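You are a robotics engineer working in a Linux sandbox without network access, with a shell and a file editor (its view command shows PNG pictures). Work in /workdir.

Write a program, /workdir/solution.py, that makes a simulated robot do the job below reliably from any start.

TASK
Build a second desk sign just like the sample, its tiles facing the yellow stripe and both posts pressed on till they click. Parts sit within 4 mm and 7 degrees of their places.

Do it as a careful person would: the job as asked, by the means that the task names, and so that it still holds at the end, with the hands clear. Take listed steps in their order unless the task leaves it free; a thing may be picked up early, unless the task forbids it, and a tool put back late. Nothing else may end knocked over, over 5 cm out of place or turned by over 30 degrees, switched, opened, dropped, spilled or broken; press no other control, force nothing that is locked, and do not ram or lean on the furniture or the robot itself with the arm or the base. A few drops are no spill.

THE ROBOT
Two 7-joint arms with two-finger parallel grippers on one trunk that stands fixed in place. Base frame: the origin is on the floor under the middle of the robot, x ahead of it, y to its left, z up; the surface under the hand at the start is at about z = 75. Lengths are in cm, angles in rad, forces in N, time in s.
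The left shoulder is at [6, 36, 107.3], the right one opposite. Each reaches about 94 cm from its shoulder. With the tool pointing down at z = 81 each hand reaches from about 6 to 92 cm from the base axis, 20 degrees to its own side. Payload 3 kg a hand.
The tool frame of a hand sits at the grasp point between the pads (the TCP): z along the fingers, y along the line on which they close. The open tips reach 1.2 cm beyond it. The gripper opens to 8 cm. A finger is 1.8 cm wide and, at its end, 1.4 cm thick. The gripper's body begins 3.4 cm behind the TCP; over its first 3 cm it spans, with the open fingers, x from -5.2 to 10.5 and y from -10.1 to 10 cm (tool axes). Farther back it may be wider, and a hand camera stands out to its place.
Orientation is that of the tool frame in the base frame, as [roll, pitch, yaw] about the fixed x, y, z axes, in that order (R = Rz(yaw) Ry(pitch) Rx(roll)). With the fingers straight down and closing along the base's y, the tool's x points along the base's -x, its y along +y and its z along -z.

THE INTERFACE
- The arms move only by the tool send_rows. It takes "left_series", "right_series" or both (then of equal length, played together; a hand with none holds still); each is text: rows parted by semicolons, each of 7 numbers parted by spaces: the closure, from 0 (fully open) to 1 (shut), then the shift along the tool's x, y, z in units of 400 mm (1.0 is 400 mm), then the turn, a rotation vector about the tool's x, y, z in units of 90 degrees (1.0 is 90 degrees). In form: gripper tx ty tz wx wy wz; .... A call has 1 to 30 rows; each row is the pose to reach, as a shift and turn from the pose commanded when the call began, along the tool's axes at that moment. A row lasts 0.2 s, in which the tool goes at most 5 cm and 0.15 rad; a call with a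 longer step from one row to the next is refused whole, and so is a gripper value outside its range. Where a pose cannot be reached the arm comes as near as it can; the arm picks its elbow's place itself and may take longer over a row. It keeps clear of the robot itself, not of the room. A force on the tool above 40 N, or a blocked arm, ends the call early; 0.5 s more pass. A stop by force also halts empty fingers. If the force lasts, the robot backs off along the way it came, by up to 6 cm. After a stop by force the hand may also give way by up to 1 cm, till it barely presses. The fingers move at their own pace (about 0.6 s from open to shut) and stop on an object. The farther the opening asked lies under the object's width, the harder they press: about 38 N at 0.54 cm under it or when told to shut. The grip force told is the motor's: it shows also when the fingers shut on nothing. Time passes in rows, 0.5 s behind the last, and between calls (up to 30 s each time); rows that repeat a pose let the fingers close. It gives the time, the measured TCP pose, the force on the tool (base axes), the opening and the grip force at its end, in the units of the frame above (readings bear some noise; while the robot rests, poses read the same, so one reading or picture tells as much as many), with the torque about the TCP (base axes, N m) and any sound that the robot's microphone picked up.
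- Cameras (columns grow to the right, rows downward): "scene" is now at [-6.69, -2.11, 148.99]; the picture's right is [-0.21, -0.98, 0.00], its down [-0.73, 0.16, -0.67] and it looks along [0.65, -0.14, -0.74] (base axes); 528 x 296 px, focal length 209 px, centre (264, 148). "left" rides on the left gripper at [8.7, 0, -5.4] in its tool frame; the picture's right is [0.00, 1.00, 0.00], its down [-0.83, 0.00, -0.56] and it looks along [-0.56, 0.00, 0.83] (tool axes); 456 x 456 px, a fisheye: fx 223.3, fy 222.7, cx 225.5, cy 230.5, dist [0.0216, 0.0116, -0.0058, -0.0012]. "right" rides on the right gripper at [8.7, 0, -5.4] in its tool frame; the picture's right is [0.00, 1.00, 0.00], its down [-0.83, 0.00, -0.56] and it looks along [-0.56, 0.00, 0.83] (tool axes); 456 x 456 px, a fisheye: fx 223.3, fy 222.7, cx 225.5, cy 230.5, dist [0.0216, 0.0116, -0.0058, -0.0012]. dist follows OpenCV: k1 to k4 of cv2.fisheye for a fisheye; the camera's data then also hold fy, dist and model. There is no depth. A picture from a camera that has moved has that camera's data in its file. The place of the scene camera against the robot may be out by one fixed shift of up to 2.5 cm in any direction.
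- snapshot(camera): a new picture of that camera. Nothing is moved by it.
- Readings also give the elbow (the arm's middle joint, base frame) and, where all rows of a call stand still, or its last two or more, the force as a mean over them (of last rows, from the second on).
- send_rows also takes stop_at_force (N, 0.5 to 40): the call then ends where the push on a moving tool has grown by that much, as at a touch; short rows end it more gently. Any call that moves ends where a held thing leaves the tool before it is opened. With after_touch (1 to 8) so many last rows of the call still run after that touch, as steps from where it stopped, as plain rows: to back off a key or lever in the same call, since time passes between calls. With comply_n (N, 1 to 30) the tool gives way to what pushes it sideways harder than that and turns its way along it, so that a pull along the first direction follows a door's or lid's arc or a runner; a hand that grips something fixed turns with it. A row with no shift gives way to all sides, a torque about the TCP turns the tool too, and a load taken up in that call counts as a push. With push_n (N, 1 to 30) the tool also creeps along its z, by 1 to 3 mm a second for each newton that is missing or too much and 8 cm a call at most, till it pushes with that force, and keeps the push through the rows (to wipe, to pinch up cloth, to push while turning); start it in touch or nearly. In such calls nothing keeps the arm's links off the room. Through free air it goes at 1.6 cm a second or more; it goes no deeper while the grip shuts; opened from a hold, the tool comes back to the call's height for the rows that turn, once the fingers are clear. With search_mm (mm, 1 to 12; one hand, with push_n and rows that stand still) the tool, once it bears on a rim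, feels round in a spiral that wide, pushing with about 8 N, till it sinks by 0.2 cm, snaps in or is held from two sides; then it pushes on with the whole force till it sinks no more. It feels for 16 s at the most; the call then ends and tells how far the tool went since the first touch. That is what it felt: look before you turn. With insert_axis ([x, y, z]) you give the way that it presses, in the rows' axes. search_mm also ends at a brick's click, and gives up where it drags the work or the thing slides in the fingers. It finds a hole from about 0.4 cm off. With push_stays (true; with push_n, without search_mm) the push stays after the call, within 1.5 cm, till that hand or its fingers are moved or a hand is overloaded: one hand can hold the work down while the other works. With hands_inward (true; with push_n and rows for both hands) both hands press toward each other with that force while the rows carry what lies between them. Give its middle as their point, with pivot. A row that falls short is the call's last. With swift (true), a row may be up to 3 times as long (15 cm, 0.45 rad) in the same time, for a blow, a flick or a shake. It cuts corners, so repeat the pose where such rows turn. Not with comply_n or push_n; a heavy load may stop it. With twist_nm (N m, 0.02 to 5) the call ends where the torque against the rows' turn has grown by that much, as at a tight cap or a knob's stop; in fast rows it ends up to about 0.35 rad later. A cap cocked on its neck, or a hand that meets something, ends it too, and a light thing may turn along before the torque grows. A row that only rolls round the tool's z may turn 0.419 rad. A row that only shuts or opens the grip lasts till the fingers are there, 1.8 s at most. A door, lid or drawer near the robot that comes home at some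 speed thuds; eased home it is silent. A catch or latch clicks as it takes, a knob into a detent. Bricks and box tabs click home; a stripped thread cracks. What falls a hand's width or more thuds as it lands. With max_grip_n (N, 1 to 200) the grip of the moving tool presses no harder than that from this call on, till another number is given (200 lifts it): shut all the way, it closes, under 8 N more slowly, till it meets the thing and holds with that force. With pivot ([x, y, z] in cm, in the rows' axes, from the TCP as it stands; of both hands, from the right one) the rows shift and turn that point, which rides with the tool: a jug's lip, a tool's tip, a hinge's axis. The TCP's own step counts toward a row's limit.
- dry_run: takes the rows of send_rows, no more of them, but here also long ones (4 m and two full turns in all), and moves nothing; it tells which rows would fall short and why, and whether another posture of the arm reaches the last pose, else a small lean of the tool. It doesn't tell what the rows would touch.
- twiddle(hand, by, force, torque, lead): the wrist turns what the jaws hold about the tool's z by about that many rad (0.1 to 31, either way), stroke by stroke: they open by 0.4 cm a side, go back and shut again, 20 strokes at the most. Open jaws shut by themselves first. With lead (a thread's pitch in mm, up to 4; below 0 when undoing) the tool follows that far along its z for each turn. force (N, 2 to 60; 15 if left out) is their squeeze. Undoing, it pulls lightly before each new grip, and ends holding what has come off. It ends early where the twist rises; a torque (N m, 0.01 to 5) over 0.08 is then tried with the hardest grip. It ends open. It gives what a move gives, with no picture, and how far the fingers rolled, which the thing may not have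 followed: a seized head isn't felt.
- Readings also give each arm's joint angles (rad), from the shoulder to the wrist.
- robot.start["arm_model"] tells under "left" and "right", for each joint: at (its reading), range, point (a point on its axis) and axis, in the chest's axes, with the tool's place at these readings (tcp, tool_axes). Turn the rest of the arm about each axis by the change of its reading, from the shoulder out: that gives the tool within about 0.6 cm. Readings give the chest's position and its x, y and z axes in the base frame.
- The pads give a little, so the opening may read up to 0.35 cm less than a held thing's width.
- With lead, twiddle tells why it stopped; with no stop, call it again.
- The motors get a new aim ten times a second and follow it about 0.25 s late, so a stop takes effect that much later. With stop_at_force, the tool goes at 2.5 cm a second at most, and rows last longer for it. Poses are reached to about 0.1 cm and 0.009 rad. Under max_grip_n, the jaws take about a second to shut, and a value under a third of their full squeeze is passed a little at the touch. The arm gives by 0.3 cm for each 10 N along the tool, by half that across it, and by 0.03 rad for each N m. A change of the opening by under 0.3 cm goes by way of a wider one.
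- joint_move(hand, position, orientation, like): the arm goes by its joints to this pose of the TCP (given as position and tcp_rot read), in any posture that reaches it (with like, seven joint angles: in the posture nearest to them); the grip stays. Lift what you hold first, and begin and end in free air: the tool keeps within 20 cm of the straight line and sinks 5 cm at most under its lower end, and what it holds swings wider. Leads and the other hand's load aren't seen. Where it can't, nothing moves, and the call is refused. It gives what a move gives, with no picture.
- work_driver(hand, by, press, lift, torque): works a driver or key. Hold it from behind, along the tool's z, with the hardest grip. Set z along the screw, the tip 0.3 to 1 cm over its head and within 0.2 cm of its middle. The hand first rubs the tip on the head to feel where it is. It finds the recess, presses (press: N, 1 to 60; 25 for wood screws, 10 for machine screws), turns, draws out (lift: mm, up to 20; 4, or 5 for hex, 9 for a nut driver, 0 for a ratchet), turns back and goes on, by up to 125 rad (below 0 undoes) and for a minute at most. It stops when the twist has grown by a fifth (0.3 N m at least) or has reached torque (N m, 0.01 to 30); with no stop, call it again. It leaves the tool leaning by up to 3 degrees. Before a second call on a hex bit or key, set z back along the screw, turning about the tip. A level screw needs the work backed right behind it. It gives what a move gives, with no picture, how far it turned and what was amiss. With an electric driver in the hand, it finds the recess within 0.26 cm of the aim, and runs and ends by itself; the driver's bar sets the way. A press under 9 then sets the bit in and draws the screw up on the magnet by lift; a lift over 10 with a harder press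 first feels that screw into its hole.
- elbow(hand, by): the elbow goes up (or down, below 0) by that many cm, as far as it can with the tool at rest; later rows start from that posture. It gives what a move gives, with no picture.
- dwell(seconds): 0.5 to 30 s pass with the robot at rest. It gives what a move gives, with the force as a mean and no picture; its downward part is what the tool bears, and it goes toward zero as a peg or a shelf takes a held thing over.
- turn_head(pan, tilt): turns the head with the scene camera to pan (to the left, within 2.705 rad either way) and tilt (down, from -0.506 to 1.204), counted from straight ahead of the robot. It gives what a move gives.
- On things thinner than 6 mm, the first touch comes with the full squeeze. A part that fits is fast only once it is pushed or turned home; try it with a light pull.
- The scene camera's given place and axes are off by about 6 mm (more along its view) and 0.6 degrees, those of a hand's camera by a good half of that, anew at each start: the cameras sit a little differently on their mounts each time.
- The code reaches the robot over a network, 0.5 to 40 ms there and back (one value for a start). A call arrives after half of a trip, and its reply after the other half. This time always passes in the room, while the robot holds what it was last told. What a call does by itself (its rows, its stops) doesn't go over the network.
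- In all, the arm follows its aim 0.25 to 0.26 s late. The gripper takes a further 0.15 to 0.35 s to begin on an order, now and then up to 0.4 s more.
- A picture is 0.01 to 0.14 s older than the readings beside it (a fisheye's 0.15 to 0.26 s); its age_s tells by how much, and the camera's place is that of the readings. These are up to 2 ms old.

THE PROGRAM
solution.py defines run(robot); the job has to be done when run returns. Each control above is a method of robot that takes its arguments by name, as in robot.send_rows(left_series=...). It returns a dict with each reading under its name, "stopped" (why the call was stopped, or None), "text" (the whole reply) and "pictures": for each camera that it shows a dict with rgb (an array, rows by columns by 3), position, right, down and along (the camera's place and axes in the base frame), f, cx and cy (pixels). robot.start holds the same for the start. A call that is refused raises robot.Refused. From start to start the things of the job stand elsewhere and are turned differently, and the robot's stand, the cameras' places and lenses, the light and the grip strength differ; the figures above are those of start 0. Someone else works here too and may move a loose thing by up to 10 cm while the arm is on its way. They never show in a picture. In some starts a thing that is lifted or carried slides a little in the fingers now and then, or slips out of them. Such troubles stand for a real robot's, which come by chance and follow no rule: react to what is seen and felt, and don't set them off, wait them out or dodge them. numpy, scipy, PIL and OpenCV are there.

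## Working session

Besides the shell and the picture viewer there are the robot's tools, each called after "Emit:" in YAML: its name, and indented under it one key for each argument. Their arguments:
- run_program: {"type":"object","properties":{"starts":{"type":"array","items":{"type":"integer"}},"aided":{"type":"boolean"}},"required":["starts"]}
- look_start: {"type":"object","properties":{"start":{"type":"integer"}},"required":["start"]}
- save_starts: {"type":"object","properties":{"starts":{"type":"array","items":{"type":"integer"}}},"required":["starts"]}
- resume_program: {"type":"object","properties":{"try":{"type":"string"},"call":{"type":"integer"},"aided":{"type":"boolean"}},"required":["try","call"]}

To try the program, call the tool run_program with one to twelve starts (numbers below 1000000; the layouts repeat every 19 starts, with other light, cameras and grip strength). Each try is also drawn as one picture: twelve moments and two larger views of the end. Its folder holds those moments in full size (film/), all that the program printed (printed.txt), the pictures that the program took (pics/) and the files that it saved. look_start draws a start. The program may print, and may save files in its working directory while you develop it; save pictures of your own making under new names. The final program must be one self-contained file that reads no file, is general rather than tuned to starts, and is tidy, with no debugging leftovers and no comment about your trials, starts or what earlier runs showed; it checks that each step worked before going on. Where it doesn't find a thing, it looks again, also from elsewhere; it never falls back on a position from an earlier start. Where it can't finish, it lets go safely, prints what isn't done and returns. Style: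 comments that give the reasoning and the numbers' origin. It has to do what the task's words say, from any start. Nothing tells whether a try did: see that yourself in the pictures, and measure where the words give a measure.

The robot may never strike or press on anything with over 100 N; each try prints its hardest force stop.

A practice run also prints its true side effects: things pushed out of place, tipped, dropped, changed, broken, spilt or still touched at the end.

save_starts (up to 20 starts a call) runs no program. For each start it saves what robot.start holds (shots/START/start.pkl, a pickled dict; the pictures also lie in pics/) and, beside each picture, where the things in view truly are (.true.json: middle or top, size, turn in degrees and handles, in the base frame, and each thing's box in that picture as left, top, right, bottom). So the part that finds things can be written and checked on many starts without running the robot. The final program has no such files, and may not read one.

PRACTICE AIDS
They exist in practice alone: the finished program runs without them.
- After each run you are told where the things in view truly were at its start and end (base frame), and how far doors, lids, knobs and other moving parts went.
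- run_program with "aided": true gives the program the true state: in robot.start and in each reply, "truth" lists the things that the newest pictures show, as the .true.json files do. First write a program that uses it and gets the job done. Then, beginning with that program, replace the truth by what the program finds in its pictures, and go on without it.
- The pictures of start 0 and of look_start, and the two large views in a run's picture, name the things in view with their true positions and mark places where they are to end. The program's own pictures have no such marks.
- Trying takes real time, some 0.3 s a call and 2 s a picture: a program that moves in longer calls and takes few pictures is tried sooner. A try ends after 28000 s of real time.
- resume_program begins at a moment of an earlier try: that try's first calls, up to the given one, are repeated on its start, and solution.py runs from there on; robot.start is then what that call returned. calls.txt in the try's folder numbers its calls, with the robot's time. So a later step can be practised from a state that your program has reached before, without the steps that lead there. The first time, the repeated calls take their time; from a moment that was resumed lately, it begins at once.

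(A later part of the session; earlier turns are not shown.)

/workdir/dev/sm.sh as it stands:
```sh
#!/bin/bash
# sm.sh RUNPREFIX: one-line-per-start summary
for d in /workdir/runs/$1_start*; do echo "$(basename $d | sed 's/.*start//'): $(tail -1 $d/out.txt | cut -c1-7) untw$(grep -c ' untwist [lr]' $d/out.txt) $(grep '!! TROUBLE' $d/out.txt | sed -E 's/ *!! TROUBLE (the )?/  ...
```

```bash
cd /workdir/dev; sed -n 1,280p m7_job.py
```

```text
# --------------------------------------------------------------------------
# The job
# --------------------------------------------------------------------------

# Where the parts go in the foot's frame, measured on the sample, in the order of the work. The
# tiles stand closed up, which leaves 1.7 mm at each square end of the slot and the rail's groove.
SEATS = {"left post": [-STUD_X, 0, SEATED], "right post": [STUD_X, 0, SEATED],
         **{f"tile {i + 1}": [4.42 * (i - 1.5), 0, SEATED] for i in range(4)}, "rail": [0, 0, 6.6]}
ALL_ROUND = 0.15 * np.array([(0, 0), (1, 0), (-1, 0), (0, 1), (0, -1), (1.5, 1.5), (-1.5, -1.5), (1.5, -1.5), (-1.5, 1.5)])
PATIENCE = 14  # setbacks in a row, with no further part mounted, till the job is given up


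def end_offset(view, part):
    """How much farther down than expected the lower end of a held post or tile shows (cm)."""
    eye, half = part.pose.into(view.camera.p), HALF[part.kind]
    near = half[0] * (unit(eye * FLAT) if part.kind == "post" else np.sign(eye[0]) * EX)
    beyond = np.arange(-0.8, 3, 0.02)
    dark = view.sample(view.shades["dark"], part.pose.out(near - (half[2] + beyond)[:, None] * EZ))[0]
    ends = np.flatnonzero(dark < 0.6 * dark[:10].mean())
    return beyond[ends[0]] if len(ends) and dark[:10].mean() > 0.4 else np.inf


class Job(Bench):
    def __init__(self, robot):
        super().__init__(robot)
        self.calibrated, self.stock_taken = set(), False

    def lying_about(self, kind):
        return [part for part in self.loose if part.kind == kind]

    # ---- Finding everything ----

    def overview(self, again):
        """Four pictures from high up with each hand; from other places each time."""
        views, jitter = [], np.random.default_rng(again)
        for hand in self.hands:
            self.park(hand)
        for hand in self.hands:
            for x, y, yaw in ((60, 28, 0), (74, 28, 0.5), (74, 6, -0.3), (56, 5, -0.9)):
                off = jitter.uniform(-1, 1, 3) * (again > 0)
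                stance = hand.within_reach(Stance([x + 6 * off[0], y * hand.side + 5 * off[1], HIGH], yaw * hand.side + 0.7 * off[2], 0.25))
                if stance:
                    hand.closure = 0.0
                    hand.move(stance)
                    views.append(hand.look())
            self.park(hand)
        return views

    def find_feet(self, views):
        feet = find_stripes(views)
        if not self.stock_taken:
            # The sample is the foot with tiles in it. They look 0.45 dark or more, desk 0.1 and floor 0.3.
            dark = [tiles_stand_in(views, pose) for pose in feet]
            if len(feet) < 2 or np.ptp(dark) < 0.12:
                raise Trouble("the sample and the foot are not both in sight")
            self.sample, self.foot = Part("sample", feet[np.argmax(dark)]), Part("foot", feet[np.argmin(dark)])
        elif len(feet) == 2:
            sample, foot = sorted(feet, key=lambda pose: gap(pose.p, self.sample.pose.p))
            if gap(sample.p, self.sample.pose.p) < 12:
                self.sample.pose = turned_like(sample, self.sample.pose)
                self.foot.pose = self.foot.pose if self.foot.score else turned_like(foot, self.foot.pose)

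    def calibrate(self, hand):
        """The camera sits up to 7 mm off its nominal place. Four views of the stripe from all
        round tell by how much, as they have to agree on one place for it."""
        views = self.look_around(hand, self.foot.pose.p)
        hand.camera_fix = np.zeros(6)
        pose = fit(views, self.foot.pose, stripe_outlines, LEVEL_FREEDOM, (14, 10, 7, 5, 3, 2, 1.5), hand)
        if len(views) < 3 or min(support([view], pose, stripe_outlines) for view in views) < 0.4:
            hand.camera_fix = np.zeros(6)
            raise Trouble(f"the {hand.name} camera's views of the foot do not agree")
        self.foot.pose = max(either_side(pose), key=lambda side: ridge_evidence(views, side))
        self.calibrated.add(hand)
        return views

    def look_at_tiles(self, tiles, far_side, earlier):
        """Face the tiles in the holder, from two distances."""
        middle = np.median([tile.pose.p for tile in tiles], axis=0)
        hand = self.nearest_hand(middle)
        facing = np.angle(np.sum([np.exp(2j * tile.pose.yaw) for tile in tiles])) / 2 + np.pi / 2
        facing += np.pi * ((heading(facing) @ (middle - hand.shoulder) < 0) != far_side)
        views = self.look_from(hand, [Stance(middle + 10 * EZ + d * heading(facing), facing) for d in (-7, 1)])
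        for tile in tiles:
            tile.refine(views + earlier)
        return views

    def read_sample(self, tiles, earlier, again):
        """Learn which tile goes where by comparing their print with the sample's."""
        views = self.look_at_tiles(tiles, False, earlier)
        views += self.look_at_sign(self.sample.pose, self.sample.pose.yaw + np.pi / 2, again)
        self.sample.pose = fit(nearest(views, self.sample.pose.p, 2), self.sample.pose, stripe_outlines, LEVEL_FREEDOM)
        # Equal prints match by 0.95 or more, an 8 and a 3 by about 0.9.
        matches = match_tiles(views, self.sample.pose, tiles)
        if min(score for _, score in matches) < 0.92:
            views += self.look_at_tiles(tiles, True, earlier)
            matches = match_tiles(views, self.sample.pose, tiles)
        if min(score for _, score in matches) < 0.92 - 0.03 * again:
            raise Trouble("not every tile of the sample has its like in the holder")
        for i, (tile, _) in enumerate(matches):
            tile.seat = f"tile {i + 1}"
        for tile in tiles:
            if tile.seat is None:
                tile.pose = max((tile.pose, tile.pose * HALF_TURNS[1]), key=lambda pose: np.std(faces(views, pose) or [0]))
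            tile.print_ = faces(views, tile.pose)

    def take_stock(self, views, again):
        """Find the posts, the tiles and the rail for the first time."""
        self.loose = []
        for kind, least, most in (("post", 2, 2), ("tile", 4, None), ("rail", 1, 1)):
            found = [part for part in self.search(views, kind, self.foot.pose.p, 100) if part.score > SURE[kind]][:most]
            if kind == "tile" and found:
                # They stand together in a holder 20 cm long.
                found = [tile for tile in found if gap(tile.pose.p, np.median([t.pose.p for t in found], axis=0)) < 15]
            if len(found) < least:
                raise Trouble(f"a {kind} is not in sight")
            self.loose += found
        for post in self.lying_about("post"):
            if not post.upright:
                pin_up(views, post)
        self.room = Room(views, self.sample.pose, self.parts())
        self.read_sample(self.lying_about("tile"), views, again)
        self.stock_taken = True

    def find_again(self, views):
        """Make sure of each loose part. One that fell or was moved is sought from close by round
        the place where it was last, and then on the whole desk."""
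        unsure = [part for part in self.loose if part.score and copy.copy(part).refine(views).score < SURE[part.kind]]
        lost = [part for part in self.loose if not part.score]
        for part in unsure:
            part.score = 0.0
        for part in unsure + lost:
            last = part.pose.p
            views += self.look_around(self.nearest_hand(last), last)
            found = [copy.copy(part).refine(views)] if part in unsure or part.kind == "rail" else []
            for radius in (16, 100):
                found += self.search(views, part.kind, last, radius, part)
                best = max(found, key=lambda other: other.score - gap(other.pose.p, last) / 100, default=part)
                if best.score > SURE[part.kind] + 0.2:
                    break
            if best.score > SURE[part.kind]:
                part.pose, part.score = best.pose, best.score
                if part.kind == "post" and not part.upright:
                    pin_up(views, part)

    def survey(self, again):
        views = self.overview(again)
        self.find_feet(views)
        if len(self.calibrated) < 2:
            self.room = Room(views, self.sample.pose, [self.sample, self.foot])
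            for hand in self.hands[::-1]:
                views += self.calibrate(hand)
        else:
            views += self.review(again)
        if self.stock_taken:
            self.find_again(views)
            self.room = Room(views, self.sample.pose, self.parts())
        else:
            self.take_stock(views, again)

    # ---- Getting parts ready ----

    def examine(self, hand, part, stance):
        """Inspect a part and find out which way round it is."""
        views = self.inspect(hand, part, stance)
        if part.kind == "post" and not part.upright:
            pin_up(views, part)
        elif part.kind == "tile":
            if abs(part.pose.R[2, 1]) < 0.7 and facing_front(views, part.pose, part.print_)[0] < 0.8:
                # A finger may have hidden the print.
                views += self.look_both_ways(hand, part.pose.p, part.pose.R[:, 1])
            found = {tile: facing_front(views, part.pose, tile.print_) for tile in self.lying_about("tile")}
            like = max(found, key=lambda tile: found[tile][0] + 0.06 * (tile is part))
            if found[like][0] > 0.6:
                part.pose = found[like][1]
            elif abs(part.pose.R[2, 1]) < 0.3:
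                part.score = 0.0
                raise Trouble("what was taken for a tile bears no print")
            elif part.pose.R[2, 1] < 0:
                part.pose = part.pose * HALF_TURNS[1]
            if found[like][0] > 0.8 and like is not part:
                part.seat, part.print_, like.seat, like.print_ = like.seat, like.print_, part.seat, part.print_
                raise Trouble("two tiles have changed places")
        elif part.kind == "rail":
            # The groove is to be on the -z side; it makes bands of 0.06 or more, a plain face 0.02.
            top, bottom = (groove_evidence(views, part.pose * flip) for flip in HALF_TURNS[::3])
            if (0.035 if top is None else top) > (0.035 if bottom is None else bottom):
                part.pose = part.pose * HALF_TURNS[3]

    def plan_shift(self, part, relief, suits):
        """A move of a part, resting as it does, to another bare place that suits."""
        others = (spot for spot in self.spots(part, part.pose.R, relief)
                  if gap(spot[1].p, part.pose.p) > 2 or np.linalg.norm(turn_of(spot[1].R.T @ part.pose.R)) > 0.2)
        targets = list(itertools.islice((spot for spot in others if suits(spot[1])), 24))
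        return best_move(self.hands, relief, grips_from_above(part), targets)

    def plan_raising(self, part, relief, spots):
        """A quarter turn that brings a post's pin or a tile's top up, or nearer to up."""
        R = part.pose.R
        rises = [R[:, 2]] if abs(R[2, 2]) < 0.7 else [R[:, 0], -R[:, 0]]
        if part.kind == "tile" and R[2, 1] > 0.7:
            # Face down, nothing tells where its top is, and any edge is as good a guess.
            rises = [R[:, 2], -R[:, 2], R[:, 0], -R[:, 0]]
        return cheapest(best_move(self.hands, relief, grips_to_raise(part, rise), spots(righting(rise) @ R)) for rise in rises)

    def plan_roll(self, rail, relief):
        """Shut fingers press on the rail's leading edge and draw it over, groove first. Their
        outer side, 1.4 cm from the TCP, overlaps the top face by 5.5 mm."""
        R, moves = rail.pose.R, []
        for way in [-R[:, 2]] if abs(R[2, 2]) < 0.7 else [R[:, 1], -R[:, 1]]:
            way = unit(way * FLAT)
            wide, high = np.abs(np.array([way, EZ]) @ R) @ HALF["rail"]
            rolled = Pose(rail.pose.p + 2 * way, R)
            if rail.bottom < DESK + 0.4 and relief.lift(rolled.out(BULK["rail"]) * FLAT + DESK * EZ, 1) <= 0:
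                grips = [Grip(rail, Stance(rail.pose.out(x * EX) + (wide + 0.85) * way + (high + 1.2) * EZ, bearing(way) + flip),
                              0, abs(x) / 2, 0) for x in (0, -3, 3) for flip in (-np.pi / 2, np.pi / 2)]
                moves.append(best_move(self.hands, relief, grips, [(0, rolled)], "roll", 1))
        return cheapest(moves)

    def plan_drag(self, part, relief):
        """Where open fingers can't get round a part, shut ones press on it and draw it into the open."""
        p, top = part.pose.p, part.pose.out(BODY[part.kind])[:, 2].max()
        grips = [Grip(part, Stance(part.pose.out(x * EX), yaw, lean).at_height(top + tip_depth(lean)), 0, abs(x) / 2, 0)
                 for x in ((0, -4, 4, -8, 8) if part.kind == "rail" else (0,))
                 for yaw in np.radians(np.arange(0, 360, 30)) for lean in (0, -0.33, 0.33, -0.6, 0.6)]
        targets = [Pose(p + d * heading(yaw), part.pose.R) for d in (3, 5, 8) for yaw in np.radians(np.arange(0, 360, 30))]
        targets = [(gap(pose.p, MIDDLE) / 2, pose) for pose in targets if relief.bare(part.kind, pose)
                   and relief.lift(Pose((p + pose.p) / 2, pose.R).out(BULK[part.kind]), 2) < 0.3]
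        return best_move(self.hands, relief, grips, sorted(targets, key=first), "drag")

    def touch(self, hand, grip):
        hand.closure = 1.0
        self.travel(hand, grip.stance)
        hand.settle(grip.stance.moved(0.8 * EZ))
        if not hand.move(grip.stance.moved(-0.5 * EZ), pace=0.1, guard=2):
            raise Trouble(f"the fingers missed the {grip.part.kind}")

    def drag(self, move):
        hand, part = move.hand, move.grip.part
        self.touch(hand, move.grip)
        hand.shift(-0.1 * EZ)
        hand.shift(move.target.p - part.pose.p, pace=0.6)
        hand.shift(3 * EZ, pace=1.0)
        part.pose = move.target

    def roll(self, move):
        hand, rail = move.hand, move.grip.part
        way = unit(move.target.p - rail.pose.p)
        self.touch(hand, move.grip)
        # The fingers follow the edge's arc and keep about 4 N on it, by 1.2 mm of the arm's give.
        hand.play([hand.stance.moved(on * way - (0.12 + down) * EZ)
                   for on, down in ((0, 0), (0.4, 0), (0.8, 0), (1.2, 0.12), (1.5, 0.4), (1.7, 0.6))])
        hand.shift(3 * EZ + way, pace=1.0)
        R = turn(np.pi / 2 * np.cross(EZ, way)) @ rail.pose.R
        rail.pose = Pose(rail.pose.p * FLAT + 0.9 * way + (DESK + np.abs(R[2]) @ HALF["rail"]) * EZ, R)

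    def plan_mounting(self, part, name, relief, foot):
        # A post is round, and the rail fits either way.
        ways = {"post": 12, "rail": 2, "tile": 1}[part.kind]
        seats = [(0, foot * Pose.level(SEATS[name], 2 * np.pi * k / ways)) for k in range(ways)]
        # Lopsided or steep grips are good enough for moving a part, but not for fitting it.
        grips = [grip for grip in grips_from_above(part) if grip.cost < 4.5 and abs(grip.stance.pitch) < 0.4]
        return best_move(self.hands, relief, grips, seats, "mount")

    def plan(self, part, name, later=None):
        """The next move that brings a part nearer to its seat: into it, or upright, or else to
        a place from where that can be done. `later` is the relief when it will be mounted."""
        relief = self.relief(part)

        def onward(part, spots):
            if part.upright:
                return self.plan_mounting(part, name, later or relief, self.foot.pose)
            if np.abs(part.pose.R[2]).max() > 0.97:
                return self.plan_roll(part, relief) if part.kind == "rail" else self.plan_raising(part, relief, spots)

        def suits(pose):
            move = onward(Part(part.kind, pose), lambda R: [(0, Pose(pose.p * FLAT + (DESK + 2.2) * EZ, R))])
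            return move and move.cost < 6
```

```bash
cd /workdir/dev; sed -n 281,540p m7_job.py; cat dbg.py build.sh
```

```text
        move = onward(part, lambda R: self.spots(part, R, relief)) or self.plan_shift(part, relief, suits)
        if move:
            return move
        move = self.plan_shift(part, relief, lambda pose: True)
        return self.plan_drag(part, relief) if move is None else None if later else move

    def get_ready(self, part, name, later=None):
        """Handle a part till it can go straight to its seat. Returns that move, if there is one."""
        for _ in range(7):
            move = self.plan(part, name, later)
            if later and (move is None or move.how == "mount"):
                return move
            hand = move.hand if move else self.nearest_hand(part.pose.p)
            self.examine(hand, part, move.grip.stance if move else Stance(part.pose.p, bearing(part.pose.p - hand.shoulder)))
            move = self.plan(part, name, later)
            if move is None or move.how == "mount":
                return move
            if move.how == "roll":
                self.roll(move)
            elif move.how == "drag":
                self.drag(move)
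            else:
                self.pick(move)
                self.put_down(move.hand, move.target)

    def place_foot(self):
        """Before the first tile goes in, bring the foot to where all of them can be put into it."""
        tiles = [tile for tile in self.lying_about("tile") if tile.seat and tile.upright]
        later = self.room.relief([self.sample, *self.lying_about("tile"), *self.lying_about("rail")])
        laden = "tile 1" in self.mounted or any(part.score and np.all(np.abs(self.foot.pose.into(part.pose.p)[:2]) < (12, 4))
                                                for part in self.loose)

        def suits(pose, limit=4.5):
            moves = (self.plan_mounting(tile, tile.seat, later, pose) for tile in tiles)
            return all(move and move.cost < limit for move in moves)

        relief = self.relief(self.foot)
        move = None if laden or suits(self.foot.pose, 7.5) else self.plan_shift(self.foot, relief, suits)
        if move:
            self.look_at_foot(move.hand, move.grip.stance)
            move = best_move(self.hands, relief, grips_from_above(self.foot), [(0, move.target)]) or move
            self.pick(move)
            self.put_down(move.hand, move.target)
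            self.look_at_foot(move.hand, move.hand.stance)

    # ---- Mounting ----

    def check_load(self, hand, view):
        """Measure where the part sits in the fingers, and make sure that it hasn't slid. If it
        hasn't, its height there is known from where it stood, and a small offset is one sideways."""
        grip = hand.load
        part = copy.copy(grip.part)
        part.pose = view.tool * grip.held
        if part.kind == "rail":
            pose = fit([view], part.pose, part.outlines, [0.4, 0.05, 0.3, 0.003, 0.03, 0.005], (12, 8, 5, 3, 2))
            slid = support([view], pose, part.outlines) < 0.5 or np.any(np.abs(pose.p - part.pose.p) > (0.7, 0.7, 0.4))
            pose = fit([view], Pose([*pose.p[:2], part.pose.p[2]], pose.R), part.outlines, [0.2, 0.02, 0, 0, 0.01, 0.002], (3, 2))
        else:
            offset, ray = end_offset(view, part), view.camera.p - part.pose.out(-HALF[part.kind][2] * EZ)
            slid, ray = abs(offset) > 0.35, ray - HALF[part.kind][0] * unit(ray * FLAT)
            pose = Pose(part.pose.p + min(offset, 1) * ray * FLAT / ray[2], part.pose.R)
        if slid:
            raise Trouble(f"the {part.kind} has slid in the fingers")
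        grip.held = view.tool.inverse() * pose

    def enter(self, hand, goal, entry, nudges):
        """Lower the load past `entry`, the height above its seat at which it could land on a rim.
        Where it does, try the next of the nudges, which are along the foot's x and y."""
        for x, y in nudges:
            aim = goal.moved(self.foot.pose.R @ [x, y, 0])
            if hand.move(aim.moved((entry + 1.1) * EZ), pace=0.5, guard=5):
                raise Trouble("the part met something above its seat")
            # The arm strays by a millimetre as it sets off, so it is corrected on the way down.
            for above in (0.9, 0.5, 0.2):
                hand.move(aim.moved((entry + above) * EZ))
                hand.anchor()
            self.free_force = hand.force()
            hand.move(aim.moved((entry - 0.4) * EZ), pace=0.1, guard=3)
            if hand.stance.p[2] < goal.p[2] + entry - 0.13:
                return aim
            hand.shift(0.9 * EZ, pace=0.5)
        raise Trouble("the part does not find the way into its seat")

    def work_in(self, hand, goal, limit):
        """Push the load down to the goal's height, with `limit` N at most, giving way to all that
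        presses it sideways. Returns whether it came to bear on something there."""
        stuck = 0
        while True:
            push, above = hand.force() - self.free_force, hand.measured().p[2] - goal.p[2]
            stuck += push[2] > limit
            # The arm gives 0.15 mm for each newton across the tool and 0.3 mm along it.
            if above < (0.18 if push[2] > limit else -0.45) or stuck > 3:
                hand.shift(0.03 * max(push[2] - 3, 0) * EZ)
                if above >= 0.18:
                    raise Jam("the part jams on the way into its seat")
                return push[2] > limit
            sideways = 0.022 * push * FLAT * (np.linalg.norm(push * FLAT) > 1.2)
            hand.play([hand.stance.moved(sideways - 0.14 * (push[2] <= limit) * EZ)] * 3)

    def press_post(self, hand, goal):
        """A stud is 1 cm long. Once the post has clicked it is home, whatever else was felt."""
        hand.sounds.clear()
        try:
            self.travel(hand, goal)
            self.enter(hand, goal, 1.0, ALL_ROUND)
            self.work_in(hand, goal, 12)
        except Trouble:
            if "snap" not in " ".join(hand.sounds) or not hand.load:
                raise
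        if "snap" not in " ".join(hand.sounds):
            raise Trouble("the post did not click")

    def insert_tile(self, hand, name, goal):
        """Tiles have square corners. So each one passes the top of its left neighbour with 3.5 mm
        to spare, and closes up to it while it is still above the posts' bodies."""
        along, inward = self.foot.pose.R[:, 0], -np.sign(SEATS[name][0])
        aside = goal.moved(0.35 * (name != "tile 1") * along)
        self.travel(hand, aside)
        if name != "tile 1":
            aside = self.enter(hand, aside, 5.6, [(x, 0) for x in (0, 0.2, -0.2, 0.4, -0.35)])
            hand.move(aside.moved(5.05 * EZ), pace=0.2)
            hand.move(goal.moved(5.05 * EZ), pace=0.15)
        nudges = [(0, 0), (0.13, 0), (0.05, 0.2), (0.05, -0.2), (0.26, 0), (0.13, 0.35), (0.13, -0.35)]
        aim = self.enter(hand, goal, 1.0, [(inward * x, y) for x, y in nudges])
        if gap(aim.p, goal.p) > 0.1:
            self.work_in(hand, goal.moved(0.75 * EZ), 12)
            hand.shift((goal.p - hand.measured().p) @ along * along, pace=0.1)
        if not self.work_in(hand, goal, 8):
            raise Trouble("the tile met nothing at its seat")

    def fit_rail(self, hand, goal):
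        """The pins stand 1.8 cm above the rail's seat. Where an end of the groove comes to rest on
        a tile, the rail slides from side to side within its play on the pins: one end drops past
        its tile, and then pushes the row along till the other one does. The left comes first, as
        the row was closed up toward it."""
        self.travel(hand, goal)
        self.enter(hand, goal, 1.8, ALL_ROUND)
        for x in (-0.05, -0.2, 0.35, -0.35, 0.4, -0.4):
            hand.shift(x * self.foot.pose.R[:, 0], pace=0.1)
            with contextlib.suppress(Jam):
                if self.work_in(hand, goal, 12):
                    return
                break
        raise Trouble("the rail does not come to rest on the posts")

    def mount(self, part, name):
        move = self.get_ready(part, name)
        if move is None:
            part.score, self.bumps = 0.0, []
            raise Trouble(f"there is no way to bring the part for '{name}' to its seat")
        hand, seat = move.hand, self.foot.pose.inverse() * move.target
        self.pick(move)
        self.check_load(hand, self.look_at_foot(hand, move.grip.stance_for(move.target))[-1])
        goal = move.grip.stance_for(self.foot.pose * seat)
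        if part.kind == "post":
            self.press_post(hand, goal)
        elif part.kind == "tile":
            self.insert_tile(hand, name, goal)
        else:
            self.fit_rail(hand, goal)
        self.loose.remove(part)
        self.mounted[name], part.pose = part, seat
        self.let_go(hand)
        if not self.sits(name, self.look_at_foot(hand, hand.stance)):
            self.make_sure()

    def sits(self, name, views):
        """Whether the views show a mounted part in its seat, within the 4 mm that are allowed."""
        part = self.mounted[name]
        seat = self.foot.pose * part.pose
        if part.kind == "rail":
            # An end that rests on a tile stands 8 mm high, so the level pose has to fit best.
            poses = [seat.nudged([0, 0, (a + b) / 2, 0, (a - b) / (2 * STUD_X), 0]) for a in (0, 0.8) for b in (0, 0.8)]
            fits = [support(views, fit(views, pose, part.outlines, [0.1, 0.05, 0.03, 0.02, 0.002, 0.005], (3, 2, 1.5)), part.outlines)
                    for pose in poses]
            return fits[0] >= max(0.4, *fits)
        # The core lies 4 mm inside the part; its upper half may be hidden by the rail.
        core = CORE[part.kind][CORE[part.kind][:, 2] <= 0]
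        return np.nan_to_num(mean_over(views, lambda view: view.black, seat.out(core))).mean() > 0.65

    def review(self, again):
        """Find the foot, then look at the sign from the robot's side. A part that fails three
        looks is loose again."""
        doubtful, foot = list(self.mounted), self.foot
        stances = [Stance(foot.pose.out([0, -7.5, 12]), foot.pose.yaw + flip, lean) for flip in (0, np.pi) for lean in (0, -0.2)]
        hand, stance = max(itertools.product(self.hands, stances), key=lambda pair: pair[0].slack(pair[1]))
        hand.closure = 0.0
        views = self.look_at_foot(hand, stance)
        facing = foot.pose.yaw + np.pi / 2
        facing += np.pi * (heading(facing) @ (foot.pose.p - self.nearest_hand(foot.pose.p).shoulder) < 0)
        for look in range(3):
            if doubtful:
                views += self.look_at_sign(foot.pose, facing, 3 * again + look)
                doubtful = [name for name in doubtful if not self.sits(name, views[-2:])]
        for name in doubtful:
            part = self.mounted.pop(name)
            part.pose, part.score = foot.pose * part.pose, 0.0
            self.loose.append(part)
        return views

    def make_sure(self):
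        count = len(self.mounted)
        self.review(0)
        if len(self.mounted) < count:
            raise Trouble("a part is not in its place")

    def build(self):
        self.place_foot()
        rails = [rail for rail in self.lying_about("rail") if rail.score]
        if rails and not self.mounted:
            # Get the rail ready while no sign stands in the hand's way yet; the posts will be gone.
            sign = [Part(kind, self.foot.pose * Pose(SEATS[name])) for name in SEATS for kind in RESTS if kind in name]
            self.get_ready(rails[0], "rail", self.room.relief([self.sample, *self.lying_about("tile"), *sign]))
        for name in SEATS:
            if name not in self.mounted:
                parts = [part for part in self.loose if part.score and (part.seat or part.kind) in name
                         and (part.seat or part.kind != "tile")]
                if not parts:
                    raise Trouble(f"the part for '{name}' is not in sight")
                self.mount(min(parts, key=lambda part: gap(part.pose.p, self.foot.pose.out(SEATS[name]))), name)
        self.make_sure()

    def free_hands(self):
        """Set down what a hand holds, on a bare place near it, and withdraw both hands."""
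        for hand in self.hands:
            if hand.load:
                grip, relief = hand.load, self.relief()
                self.cross(hand, hand.stance)
                grip.stance, grip.part.pose = hand.stance, hand.stance * grip.held
                move = best_move([hand], relief, [grip], self.spots(grip.part, grip.part.pose.R, relief))
                self.put_down(hand, move.target if move else grip.origin)
            elif hand.stance.p[2] < DESK + 12:
                above = hand.stance.at_height(DESK + 12)
                hand.move(above if hand.reaches(above, 0) else hand.within_reach(above) or above, pace=2)
        for hand in self.hands:
            self.park(hand)


def run(robot):
    job, most, setbacks = Job(robot), 0, 0
    for again in itertools.count():
        try:
            job.free_hands()
            if setbacks < PATIENCE:
                job.survey(again)
                job.build()
                job.free_hands()
            break
        except Exception as trouble:
            # Besides Trouble and refused calls, a picture that shows too little can upset a fit.
            print(f"Looking again: {trouble}.")
        setbacks = 1 if len(job.mounted) > most else setbacks + 1
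        most = max(most, len(job.mounted))
        if setbacks > PATIENCE + 3:
            break
    left = [name for name in SEATS if name not in job.mounted]
    print("Not done: " + ", ".join(left) + "." if left else "The sign is built.")


# ---- debug wrapper (dev only) ----
import pickle, time as _time, traceback as _tb, functools as _ft
_run = run; _print = print
def run(robot):
    np.set_printoptions(precision=2, suppress=True, linewidth=200)
    out = open('out.txt', 'w'); log = []; track = []; truth = {}; depth = [0]; now = [0.0]; jobs = []; stack = []
    def P(*a): print('%6.1f' % now[0], '  ' * depth[0], *a, file=out); out.flush()
    globals()['P'] = P
    class R2:
        start = robot.start; Refused = robot.Refused
        def __getattr__(s, k):
            def f(**kw):
                r = getattr(robot, k)(**kw); now[0] = r.get('time_s', now[0])
                for t in r.get('truth', []):
                    if t['name'] != 'sign post': truth[t['name']] = [t]
                ps = [t for t in r.get('truth', []) if t['name'] == 'sign post']
                if ps: truth['sign post'] = ps
                track.append((k, stack[-1] if stack else '', {a: b for a, b in r.items() if a not in ('pictures', 'text')}))
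                if k == 'snapshot': s.pic = r['pictures'][kw['camera']]
                for key in r:
                    if 'out of reach' in key: P('  * reach', r[key], np.array(r[key.split()[0] + '_position']))
                if (r.get('stopped') and 'as was asked' not in r['stopped']) or r.get('heard'):
                    n = 'left' if 'left_series' in kw else 'right'
                    P('  * call', len(track), 'stop:', str(r.get('stopped'))[:50], 'heard:', r.get('heard'), np.array(r[n + '_position']), 'F', np.array(r[n + '_contact_force']))
                return r
            return f
    rb = R2()
    def show(v):
        if isinstance(v, Hand): return v.name
        if isinstance(v, Part): return '%s%s@%s y%.0f up%s s%.2f' % (v.kind, '[%s]' % v.seat if v.seat else '', v.pose.p, np.degrees(v.pose.yaw), v.pose.R[2], v.score)
        if isinstance(v, Stance): return 'S%s y%.0f p%.2f' % (v.p, np.degrees(v.facing), v.pitch)
        if isinstance(v, Pose): return 'P%s y%.1f' % (v.p, np.degrees(v.yaw))
        if isinstance(v, Move): return 'Move(%s %s %s w%.1f o%.1f -> %s c%.1f)' % (v.how, v.hand.name, show(v.grip.stance), v.grip.width, v.grip.opening, show(v.grip.stance_for(v.target)), v.cost)
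        if isinstance(v, (str, bool, int)): return str(v)
        if isinstance(v, float): return '%.2f' % v
        if isinstance(v, list) and v and isinstance(v[0], tuple) and isinstance(v[0][0], Part): return str([round(float(b), 2) for a, b in v])
        return '.'
    def trace(owner, name, post=None, quiet=False):
        f = owner[name] if isinstance(owner, dict) else getattr(owner, name)
        def g(*a, **k):
            if not quiet: P(name, *[show(v) for v in a if show(v) != '.'])
            depth[0] += 1; stack.append(name); t = _time.process_time()
            try: r = f(*a, **k)
            except Trouble as e:
                if not getattr(e, 'told', 0): P('!! TROUBLE', e); e.told = 1
                raise
            finally: depth[0] -= 1; stack.pop()
            if post: P('  =', name, post(r, *a), 'cpu%.0f' % (_time.process_time() - t))
            return r
        if isinstance(owner, dict): owner[name] = g
        else: setattr(owner, name, g)
    look = Hand.look
    def look2(h):
        v = look(h); log.append(dict(tag='/'.join(stack), hand=h.name, raw=rb.pic['rgb'], tool=(v.tool.p, v.tool.R), opening=h.read('opening'), truth=pickle.loads(pickle.dumps(truth)), call=len(track), t=now[0], fix=h.camera_fix.copy())); return v
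    Hand.look = look2
    trace(Job, 'survey', lambda r, j, a: '\n' + '\n'.join('         ' + show(p) for p in j.parts()))
    trace(Job, 'calibrate', lambda r, j, h: '%s %s %s' % (h.camera_fix * [1, 1, 1, 57, 57, 57], show(j.foot.pose), np.array([support([v], j.foot.pose, stripe_outlines) for v in r])), True)
    insp = Job.inspect
    def insp2(j, *a): j.lastv = insp(j, *a); return j.lastv
    Job.inspect = insp2
    trace(Job, 'examine', lambda r, j, h, p, s: show(p) + (' prints ' + ' '.join(('*%.2f' if t is p else '%.2f') % facing_front(j.lastv, p.pose, t.print_)[0] for t in j.lying_about('tile')) if p.kind == 'tile' else ''), True)
    trace(Job, 'locate_foot', lambda r, j, v: show(j.foot.pose) + ('' if r else ' NOT FOUND'), True)
    trace(Job, 'pick', lambda r, j, m: 'opening %.2f' % m.hand.read('opening'))
    trace(Job, 'enter', lambda r, j, h, g, *a: 'miss %s' % (j.foot.pose.R.T @ (h.measured().p - g.p)))
    def steps(r, j, h, g, *a):
        T = list(itertools.takewhile(lambda t: t[1] == 'work_in', track[::-1]))[::-1]; R = j.foot.pose.R
        return '%s miss %s ' % (r, R.T @ (h.measured().p - g.p)) + ' '.join('%.2f(%.0f %.0f %.0f)' % (t[2][h.name + '_position'][2] - g.p[2], *(R.T @ (t[2][h.name + '_contact_force'] - j.free_force))) for t in T)
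    trace(Job, 'work_in', steps, True)
    def sit(r, j, n, V):
        p = j.mounted[n]; q = j.foot.pose * p.pose
        if p.kind == 'rail': return '%s %s %s' % (n, r, np.array([support(V, fit(V, q.nudged([0, 0, (a + b) / 2, 0, (a - b) / 19.8, 0]), p.outlines, [0.1, 0.05, 0.03, 0.02, 0.002, 0.005], (3, 2, 1.5)), p.outlines) for a in (0, .8) for b in (0, .8)]))
        return '%s %s %.2f' % (n, r, np.nan_to_num(mean_over(V, lambda v: v.black, q.out(CORE[p.kind][CORE[p.kind][:, 2] <= 0]))).mean())
    trace(Hand, 'untwist', lambda r, h: np.array(h.read('joint angles')))
    trace(globals(), 'pin_up', lambda r, *a: '%s %s' % (np.array(r[1]), np.array(r[-1])), True)
    trace(Job, 'sits', sit, True)
    trace(Job, 'search', lambda r, j, V, k, a, rad, *w: '%s r%s: ' % (k, rad) + ' | '.join(show(p) for p in r[:(7 if rad > 50 and not w else 2)]), True)
    def margins(r, V, sample, tiles):
        pr = [faces(V, sample * Pose([x, 0, SEATED])) for x in PLACES]
        return ' '.join('%.2f/%.2f' % (s, max(likeness(faces(V, t.pose * f), p, 12) for t in tiles if t is not m for f in HALF_TURNS[:2])) for (m, s), p in zip(r, pr))
    trace(globals(), 'facing_front', lambda r, *a: '%.2f' % r[0], True) if 0 else None
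    trace(Job, 'check_load', lambda r, j, h, v: show(h.load.held), True)
    trace(globals(), 'end_offset', lambda r, *a: '%.2f' % r, True)
    trace(globals(), 'match_tiles', margins, True)
    for n in ('mount', 'roll', 'drag', 'put_down', 'free_hands', 'place_foot'): trace(Job, n)
    for n in ('overview', 'look_at_tiles', 'read_sample', 'inspect', 'look_at_foot', 'look_around', 'look_at_sign', 'review'): trace(Job, n, None, True)
    said = []
    def print2(*a, **k):
        if k: return _print(*a, **k)
        said.append(a[0])
        import sys
        if sys.exc_info()[1] is not None and not isinstance(sys.exc_info()[1], Trouble): P('!! EXCEPTION', _tb.format_exc()); _print('EXCEPTION', a[0][:100])
        if 'Looking' not in a[0]: _print(*a)
        if len(said) > 3 and len(set(said[-4:])) == 1 and 'sli' not in a[0]: raise RuntimeError('repeats: ' + a[0])
    globals()['print'] = print2
    if 'STRESS' in globals(): STRESS(rb, P)
    try: _run(rb)
    except Exception:
        P(_tb.format_exc()); print('EXCEPTION', _tb.format_exc()[-120:])
    P('end; calls', len(track), 'pictures', len(log), 'cpu %.0f' % _time.process_time())
    pickle.dump(log, open('log.pkl', 'wb')); pickle.dump(track, open('track.pkl', 'wb'))
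#!/bin/bash
# build.sh [extra files...]: solution.py = modules + extras (dbg.py for tracing)
cd /workdir/dev; cat m0_*.py m[1-9]_*.py "$@" > ../solution.py; python -c "import ast;ast.parse(open('/workdir/solution.py').read())"
```

```bash
cd /workdir/dev; ls ../runs | tail -5; W=260 ./lg.sh 019_start96 900 1200 '^ *tile\|^ *post\|^ *sample\|^ *foot\|^ *rail' 2>/dev/null | cut -c1-260 | head -70; cat lg.sh wi.py tt.py
```

```text
017_start95
017_start96
017_start99
018_start96
019_start96
 910.7 = pick opening 2.17
 917.9 = locate_foot P[62.53 8.39 75.] y-161.0
 917.9 = check_load P[-0.04 -0.01 0.83] y0.0
 922.1 enter left S[62.42 8.34 82.42] y-161 p0.19 1.80
 928.7 = enter miss [-0.08 0.03 1.43]
 947.6 !! TROUBLE the part jams on the way into its seat
 956.0 !! TROUBLE the part jams on the way into its seat
 964.9 !! TROUBLE the part jams on the way into its seat
 974.8 !! TROUBLE the part jams on the way into its seat
 983.6 !! TROUBLE the part jams on the way into its seat
 993.5 !! TROUBLE the part jams on the way into its seat
 993.5 !! TROUBLE the rail does not come to rest on the posts
 993.5 free_hands
 994.9 put_down left P[75. -5. 75.8] y-11.0
 999.4 * call 565 stop held thing left heard: thud [74.97 -4.81 79.28] F [0.3 0.1 0.3]
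 999.4 !! TROUBLE the rail slipped out of the left hand
 999.4 free_hands
1010.8 survey 3
1052.1 = locate_foot P[62.52 8.37 75.] y-161.1
1058.2 = sits left post True 1.00
1058.2 = sits right post True 1.00
1058.2 = sits tile 1 True 1.00
1058.2 = sits tile 2 True 1.00
1058.2 = sits tile 3 True 1.00
1058.2 = sits tile 4 True 0.83
1080.8 = search rail r16: rail@[74.88 -4.94 75.8] y170 up[0. -0. 1.] s0.84 | rail@[74.88 -4.94 75.8] y170 up[0. -0. 1.] s0.84
1080.8 = survey 
1080.8 place_foot
1080.8 mount rail@[74.88 -4.94 75.8] y170 up[0. -0. 1.] s0.84 rail
1103.0 = examine rail@[74.89 -4.93 75.8] y170 up[0. -0. 1.] s0.80
1103.0 pick Move(mount right S[74.89 -4.93 76.5] y-10 p0.00 w2.2 o4.0 -> S[62.52 8.37 82.3] y19 p-0.00 c1.8)
1116.2 = pick opening 2.17
1125.0 = locate_foot P[62.49 8.4 75.] y-161.0
1125.0 = check_load P[0.02 0.03 0.65] y0.1
1128.1 enter right S[62.53 8.38 82.25] y19 p0.01 1.80
1134.5 = enter miss [-0.03 0.04 1.4]
1154.6 = work_in True miss [-0.08 0.04 0.01] 1.32(0 -1 2) 1.20(0 -1 2) 1.01(-0 -2 1) 0.84(-1 -1 1) 0.70(-1 -0 0) 0.59(-0 -0 1) 0.43(-1 -0 1) 0.35(-0 -0 1) 0.17(2 0 1) 0.14(0 1 1) 0.10(-0 1 2) 0.03(3 2 4) 0.01(-1 -0 8) 0.01(4 2 10) 0.01(-2 -0 11) 0.01(2 0 14) 0
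1162.0 = locate_foot P[62.51 8.37 75.] y-161.0
1162.0 = sits rail True [0.89 0.28 0.34 0.12]
1179.3 = locate_foot P[62.53 8.38 75.] y-161.1
1185.4 = sits left post True 1.00
1185.4 = sits right post True 1.00
1185.4 = sits tile 1 True 1.00
1185.4 = sits tile 2 True 1.00
1185.4 = sits tile 3 True 1.00
1185.4 = sits tile 4 True 0.95
1185.4 = sits rail True [0.81 0.35 0.29 0.23]
1185.4 free_hands
1189.5 end; calls 673 pictures 123 cpu 65
#!/bin/bash
# lg.sh RUN FROM TO [pattern to drop]: compact trace between robot times
awk -v a=$2 -v b=$3 '{if ($1+0>0) t=$1+0; if (t>=a && t<=b) print}' /workdir/runs/$1*/out.txt | grep -v "${4:-zzzz}" | sed -E 's/ cpu[0-9]+//; s/ +/ /g; s/stop: stopped in row [0-9]+ \((left|right) hand\): the/stop/; s/heard: None//; s/\[ /[/g; s/ \]/]/g; s/force on.*t[ol]* \[/F [/' | cut -c1-${W:-210}
# wi.py RUN T0 T1: position/force/torque of calls in enter/work_in, in the foot frame
import pickle,sys,glob,re,numpy as np
d=glob.glob('/workdir/runs/'+sys.argv[1]+'*')[0]; a,b=map(float,sys.argv[2:4]); T=pickle.load(open(d+'/track.pkl','rb'))
for l in open(d+'/out.txt'):
    if 'locate_foot P' in l and float(l.split()[0])<b: f=np.array([float(x) for x in re.findall(r'-?\d+\.?\d*',l.split('P')[1])[:4]])
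c,s=np.cos(np.radians(f[3])),np.sin(np.radians(f[3])); R=np.array([[c,s,0],[-s,c,0],[0,0,1]])
np.set_printoptions(precision=2,suppress=True,floatmode='fixed')
for k,st,r in T:
    if a<=r.get('time_s',-1)<=b and (st in('enter','work_in') or len(sys.argv)>4):
        h=min(('left','right'),key=lambda h:r[h+'_position'][2])
        print('%.0f'%r['time_s'],st[:5],R@(r[h+'_position']-f[:3]),(R@r[h+'_contact_force']).round(1),R@r[h+'_ft_torque'],'yaw %.2f'%((np.degrees(r[h+'_tcp_rot'][2])-f[3]+90)%180-90),r[h+'_opening'],r.get('heard') or '')
# tt.py RUN..: true places of the sign's parts in the foot frame, whenever they change
import pickle,sys,glob,numpy as np
for run in sys.argv[1:]:
  for d in sorted(glob.glob('/workdir/runs/'+run+'*')):
    log=pickle.load(open(d+'/log.pkl','rb')); last=None; print(d[-12:])
    for l in log:
        T=l['truth']
        if 'sign foot' not in T or 'mount/look_at_foot' not in l['tag'] and 'review' not in l['tag']: continue
        f=T['sign foot'][0]; a=np.radians(f['yaw']); R=np.array([[np.cos(a),np.sin(a),0],[-np.sin(a),np.cos(a),0],[0,0,1]]); o=[]
        for k,ts in T.items():
            for t in ts:
                p=R@(np.array(t['centre'])-[*f['centre'][:2],75])
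                if ('tile' in k and 'holder' not in k and p[2]<4.5 or 'rail' in k and p[2]<8) and abs(p[1])<.5 and abs(p[0])<12: o.append((round(p[0],2),round(p[2],2),round(t['tilt'],1)))
        o=sorted(o); s=' '.join('%.2f/%.2f/%.1f'%x for x in o)
        if o and (last is None or len(o)!=len(last) or np.abs(np.array(o)-last)[:,:2].max()>.11): print('  %.0f'%l['t'],s); last=np.array(o)
```

```bash
cd /workdir/dev; python tt.py 019; python wi.py 019 928 995 | cut -c1-130
```

```text
/019_start96
  674 -6.74/3.80/0.0
  753 -6.74/3.80/0.0 -2.21/3.80/0.0
  823 -6.74/3.80/0.0 -2.31/3.80/0.0 2.25/3.80/0.0
  887 -6.77/3.80/0.0 -2.31/3.80/0.0 2.02/3.80/0.0 6.48/3.80/0.0
  1160 -6.77/3.80/0.0 -2.31/3.80/0.0 -0.09/6.60/0.0 2.02/3.80/0.0 6.48/3.80/0.0
929 enter [0.04 0.04 8.85] [ 0.40 -0.30 -1.00] [-0.01 -0.01 -0.02] yaw 0.19 2.17 
931 work_ [ 0.04 -0.07  8.70] [ 2.20  0.60 -1.00] [ 0.03 -0.06  0.03] yaw 0.19 2.17 
932 work_ [0.04 0.04 8.57] [ 0.90 -0.20 -2.40] [ 0.03 -0.02 -0.01] yaw 0.19 2.17 
933 work_ [0.07 0.04 8.43] [-0.10 -0.40 -1.80] [-0.03  0.01  0.01] yaw 0.19 2.17 
934 work_ [0.06 0.04 8.25] [-0.60  0.70 -1.10] [-0.03  0.02  0.01] yaw 0.19 2.17 
935 work_ [0.15 0.07 8.15] [-0.70  0.20 -2.00] [-0.02  0.03 -0.04] yaw 0.19 2.17 
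936 work_ [0.15 0.09 8.03] [-0.20  0.80 -0.80] [-0.01  0.00  0.02] yaw 0.19 2.17 
938 work_ [0.15 0.07 7.95] [0.80 0.40 0.40] [ 0.01  0.20 -0.02] yaw 0.19 2.17 
939 work_ [0.04 0.09 7.93] [ 0.80 -1.20  2.20] [-0.01  0.17 -0.06] yaw 0.08 2.17 
940 work_ [0.05 0.09 7.89] [ 1.30 -1.10  3.40] [-0.01  0.29 -0.08] yaw 0.08 2.17 
941 work_ [0.10 0.07 7.84] [-1.00 -0.60  5.40] [ 0.03  0.25 -0.11] yaw 0.19 2.17 
942 work_ [0.07 0.09 7.84] [ 1.50 -2.20  7.60] [-0.03  0.23 -0.15] yaw 0.08 2.17 
943 work_ [0.07 0.09 7.84] [-0.10 -2.90 12.40] [-0.03  0.21 -0.09] yaw 0.08 2.17 
944 work_ [0.06 0.09 7.83] [-0.00 -3.50 13.90] [-0.03  0.33 -0.01] yaw 0.08 2.17 
945 work_ [0.07 0.07 7.84] [ 0.30 -0.10 11.30] [-0.06  0.13 -0.08] yaw 0.19 2.17 
946 work_ [0.07 0.07 7.84] [ 0.20 -1.30 11.60] [ 0.00  0.17 -0.05] yaw 0.19 2.17 
948 work_ [0.07 0.04 7.84] [0.10 0.60 7.80] [-0.00  0.21  0.01] yaw 0.31 2.17 
950 work_ [0.05 0.07 7.84] [ 2.50 -0.50  9.60] [-0.05  0.16 -0.05] yaw 0.19 2.17 
952 work_ [0.05 0.09 7.84] [ 3.10 -0.90 13.30] [-0.01  0.11 -0.09] yaw 0.08 2.17 
953 work_ [0.07 0.07 7.84] [-0.10 -0.70 12.20] [ 0.01  0.15 -0.04] yaw 0.19 2.17 
954 work_ [0.07 0.07 7.84] [ 0.10 -0.30 12.10] [-0.02  0.13 -0.08] yaw 0.19 2.17 
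955 work_ [0.07 0.07 7.84] [ 0.60 -0.20 11.30] [ 0.00  0.13 -0.04] yaw 0.19 2.17 
956 work_ [0.05 0.06 7.84] [ 1.20 -0.80  6.20] [0.01 0.25 0.00] yaw 0.19 2.17 
959 work_ [ 0.17 -0.03  7.85] [-2.70  0.30  7.10] [-0.01  0.18 -0.07] yaw 0.42 2.17 
960 work_ [0.14 0.05 7.85] [ 0.60 -1.50 12.10] [-0.03  0.17 -0.19] yaw 0.08 2.17 
962 work_ [0.15 0.06 7.85] [ 0.50 -1.60 12.10] [-0.07  0.15 -0.12] yaw 0.08 2.17 
963 work_ [0.15 0.06 7.85] [ 0.20 -2.00 12.20] [-0.03  0.14 -0.12] yaw 0.19 2.17 
964 work_ [0.15 0.06 7.85] [ 1.30 -1.00 11.80] [-0.02  0.08 -0.03] yaw 0.31 2.17 
965 work_ [0.15 0.01 7.86] [-0.50 -0.50  5.20] [0.03 0.20 0.04] yaw 0.48 2.17 
968 work_ [ 0.07 -0.02  7.87] [1.60 2.20 4.90] [0.01 0.16 0.08] yaw 0.48 2.17 
969 work_ [0.06 0.05 7.87] [ 1.90 -1.60 10.10] [-0.04  0.15 -0.12] yaw 0.19 2.17 
970 work_ [0.07 0.05 7.86] [ 0.70 -1.00 13.60] [-0.00  0.09 -0.06] yaw 0.19 2.17 
971 work_ [0.07 0.05 7.86] [ 1.60 -0.00 13.80] [-0.01  0.07 -0.06] yaw 0.31 2.17 
973 work_ [0.07 0.05 7.86] [ 0.20 -1.30 13.40] [-0.07  0.07 -0.04] yaw 0.31 2.17 
974 work_ [0.07 0.05 7.86] [ 0.80 -0.10 13.40] [-0.04  0.06 -0.06] yaw 0.31 2.17 
975 work_ [0.06 0.03 7.87] [1.60 0.30 6.60] [-0.03  0.19 -0.03] yaw 0.42 2.17 
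978 work_ [0.18 0.03 7.85] [-2.20  0.20  9.00] [-0.03  0.09 -0.01] yaw 0.42 2.17 
979 work_ [0.18 0.06 7.84] [-2.20  0.20 11.50] [-0.00  0.09 -0.09] yaw 0.42 2.17 
980 work_ [0.15 0.06 7.83] [-0.30 -1.40 10.80] [-0.02  0.12 -0.10] yaw 0.19 2.17 
981 work_ [0.15 0.06 7.83] [ 0.40 -1.10 11.60] [-0.03  0.09 -0.12] yaw 0.19 2.17 
982 work_ [0.15 0.06 7.83] [ 0.10 -1.10 13.00] [-0.02  0.05 -0.05] yaw 0.19 2.17 
984 work_ [0.13 0.06 7.84] [ 0.90 -0.40  3.70] [-0.02  0.21 -0.05] yaw 0.31 2.17 
987 work_ [0.06 0.06 7.83] [ 2.50 -0.20  8.60] [ 0.01  0.15 -0.05] yaw 0.19 2.17 
988 work_ [0.06 0.06 7.83] [ 2.50 -0.80 10.20] [ 0.01  0.10 -0.09] yaw 0.19 2.17 
989 work_ [0.06 0.09 7.83] [ 2.30 -2.60 10.20] [-0.04  0.13 -0.15] yaw 0.14 2.17 
990 work_ [0.07 0.05 7.83] [ 0.70 -1.60  9.60] [-0.01  0.10 -0.05] yaw 0.31 2.17 
991 work_ [0.07 0.06 7.82] [ 0.60 -1.10 13.40] [-0.03  0.00 -0.08] yaw 0.31 2.17 
992 work_ [0.07 0.06 7.82] [ 0.50 -0.40 13.50] [-0.07  0.04 -0.09] yaw 0.31 2.17 
994 work_ [ 0.10 -0.01  7.86] [-1.20  1.20  5.90] [0.01 0.23 0.04] yaw 0.42 2.17 
```

```bash
cd /workdir/dev; ./sm.sh 017 | cut -c1-420; python tt.py 016 017 | awk '/start/{if(l)print l; print; l=""; next} {n=NF; if(n==2||n>=5) l=l"\n"$0} END{print l}' | grep -v '^$' | cut -c1-120
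```

```text
100:  704.6  untw0 152 post has slid in the fingers|
104:  618.5  untw0 
105:  889.2  untw0 353 tile has slid in the fingers|704 fingers met something on their way dow|833 part jams on the way into its seat|
106:  938.4  untw0 36 sample and the foot are not both in sig|69 sample and the foot are not both in sig|643 foot is not where it was seen|742 foot is not where it was seen|839 foot is not where it was seen|938 foot is not where it was seen|
107:  766.2  untw0 205 post slipped out of the right hand|
109:  674.5  untw0 
110: 1206.8  untw0 303 what was taken for a tile bears no pri|499 tile has slid in the fingers|676 tile has slid in the fingers|856 tile has slid in the fingers|1027 foot is not where it was seen|1164 part jams on the way into its seat|
111: 1588.2  untw3 303 tile slipped out of the right hand|645 tile slipped out of the left hand|906 tile slipped out of the left hand|1115 tile slipped out of the right hand|1397 rail slipped out of the right hand|
112:  938.7  untw0 600 fingers did not close on the rail as t|
95: 1027.5  untw1 201 post has slid in the fingers|300 post slipped out of the right hand|708 tile has slid in the fingers|894 tile slipped out of the left hand|1008 tile met no desk to rest on|1014 tile met no desk to rest on|1021 tile met no desk to rest on|1027 tile met no desk to rest on|
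96: 1067.6  untw0 143 fingers met something on their way dow|333 post has slid in the fingers|751 there is no way to bring the part for |853 there is no way to bring the part for |955 there is no way to bring the part for |1067 there is no way to bring the part for|
99:  883.6  untw0 425 tile has slid in the fingers|679 part jams on the way into its seat|698 part jams on the way into its seat|718 part jams on the way into its seat|739 part jams on the way into its seat|739 rail does not come to rest on the post|
/016_start78
  1036 -6.62/3.80/0.0
  1467 -6.75/3.80/0.0 -2.37/3.80/0.0 2.01/3.80/0.0 6.40/3.80/0.0
  1568 -6.75/3.80/0.0 -2.37/3.80/0.0 0.04/7.00/2.0 2.01/3.80/0.0 6.40/3.80/0.0
/016_start79
  300 -6.52/3.80/0.0
  509 -6.82/3.80/0.0 -2.41/3.80/0.0 2.11/3.80/0.0 6.62/3.80/0.0
  662 -6.72/3.80/0.0 -2.31/3.80/0.0 -0.09/6.60/0.0 2.11/3.80/0.0 6.62/3.80/0.0
/016_start82
  322 -6.65/3.80/0.0
  553 -6.75/3.80/0.0 -2.26/3.80/0.0 2.16/3.80/0.0 6.55/3.80/0.0
  669 -6.65/3.80/0.0 -2.26/3.80/0.0 0.00/6.60/0.0 2.16/3.80/0.0 6.65/3.80/0.0
/016_start83
  409 -6.51/3.80/0.0
/016_start84
/016_start89
  428 -6.48/3.80/0.0
017_start100
  386 -6.73/3.80/0.0
  603 -6.84/3.80/0.0 -2.33/3.80/0.0 2.04/3.80/0.0 6.63/3.80/0.0
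  680 -6.84/3.80/0.0 -2.33/3.80/0.0 -0.10/6.60/0.0 2.04/3.80/0.0 6.63/3.80/0.0
017_start104
  302 -6.69/3.80/0.0
  524 -6.69/3.80/0.0 -2.33/3.80/0.0 2.12/3.80/0.0 6.59/3.80/0.0
  594 -6.69/3.80/0.0 -2.33/3.80/0.0 -0.10/6.60/0.0 2.12/3.80/0.0 6.59/3.80/0.0
017_start105
  477 -6.72/3.80/0.0
  684 -6.79/3.80/0.0 -2.33/3.80/0.0 2.12/3.80/0.0 6.58/3.80/0.0
  864 -6.72/3.80/0.0 -2.26/3.80/0.0 0.07/6.60/0.0 2.12/3.80/0.0 6.65/3.80/0.0
017_start106
  359 -6.74/3.80/0.0
  602 -6.74/3.80/0.0 -2.31/3.80/0.0 2.09/3.80/0.0 6.74/3.80/0.0
017_start107
  431 -6.58/3.80/0.0
  652 -6.76/3.80/0.0 -2.32/3.80/0.0 2.06/3.80/0.0 6.63/3.80/0.0
  741 -6.76/3.80/0.0 -2.32/3.80/0.0 0.00/6.60/0.0 2.06/3.80/0.0 6.63/3.80/0.0
017_start109
  352 -6.48/3.80/0.0
  567 -6.80/3.80/0.0 -2.31/3.80/0.0 2.15/3.80/0.0 6.61/3.80/0.0
  644 -6.80/3.80/0.0 -2.31/3.80/0.0 -0.09/6.60/0.0 2.15/3.80/0.0 6.61/3.80/0.0
017_start110
  457 -6.73/3.80/0.0
  1000 -6.73/3.80/0.0 -2.31/3.80/0.0 2.10/3.80/0.0 6.82/3.80/0.0
  1190 -6.62/3.80/0.0 -2.21/3.80/0.0 0.00/6.60/0.0 2.10/3.80/0.0 6.72/3.80/0.0
017_start111
  549 -6.53/3.80/0.0
  1359 -6.75/3.80/0.0 -2.33/3.80/0.0 2.16/3.80/0.0 6.75/3.80/0.0
  1551 -6.75/3.80/0.0 -2.33/3.80/0.0 0.00/6.60/0.0 2.16/3.80/0.0 6.77/3.80/0.0
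017_start112
  358 -6.72/3.80/0.0
  573 -6.72/3.80/0.0 -2.36/3.80/0.0 2.06/3.80/0.0 6.64/3.80/0.0
/017_start95
  599 -6.64/3.80/0.0
/017_start96
  523 -6.67/3.80/0.0
  728 -6.80/3.80/0.0 -2.34/3.80/0.0 2.12/3.80/0.0 6.55/3.80/0.0
/017_start99
  309 -6.75/3.80/0.0
  616 -6.75/3.80/0.0 -2.33/3.80/0.0 2.06/3.80/0.0 6.71/3.80/0.0
  866 -6.75/3.80/0.0 -2.33/3.80/0.0 0.00/6.60/0.0 2.10/3.80/0.0 6.62/3.80/0.0
```

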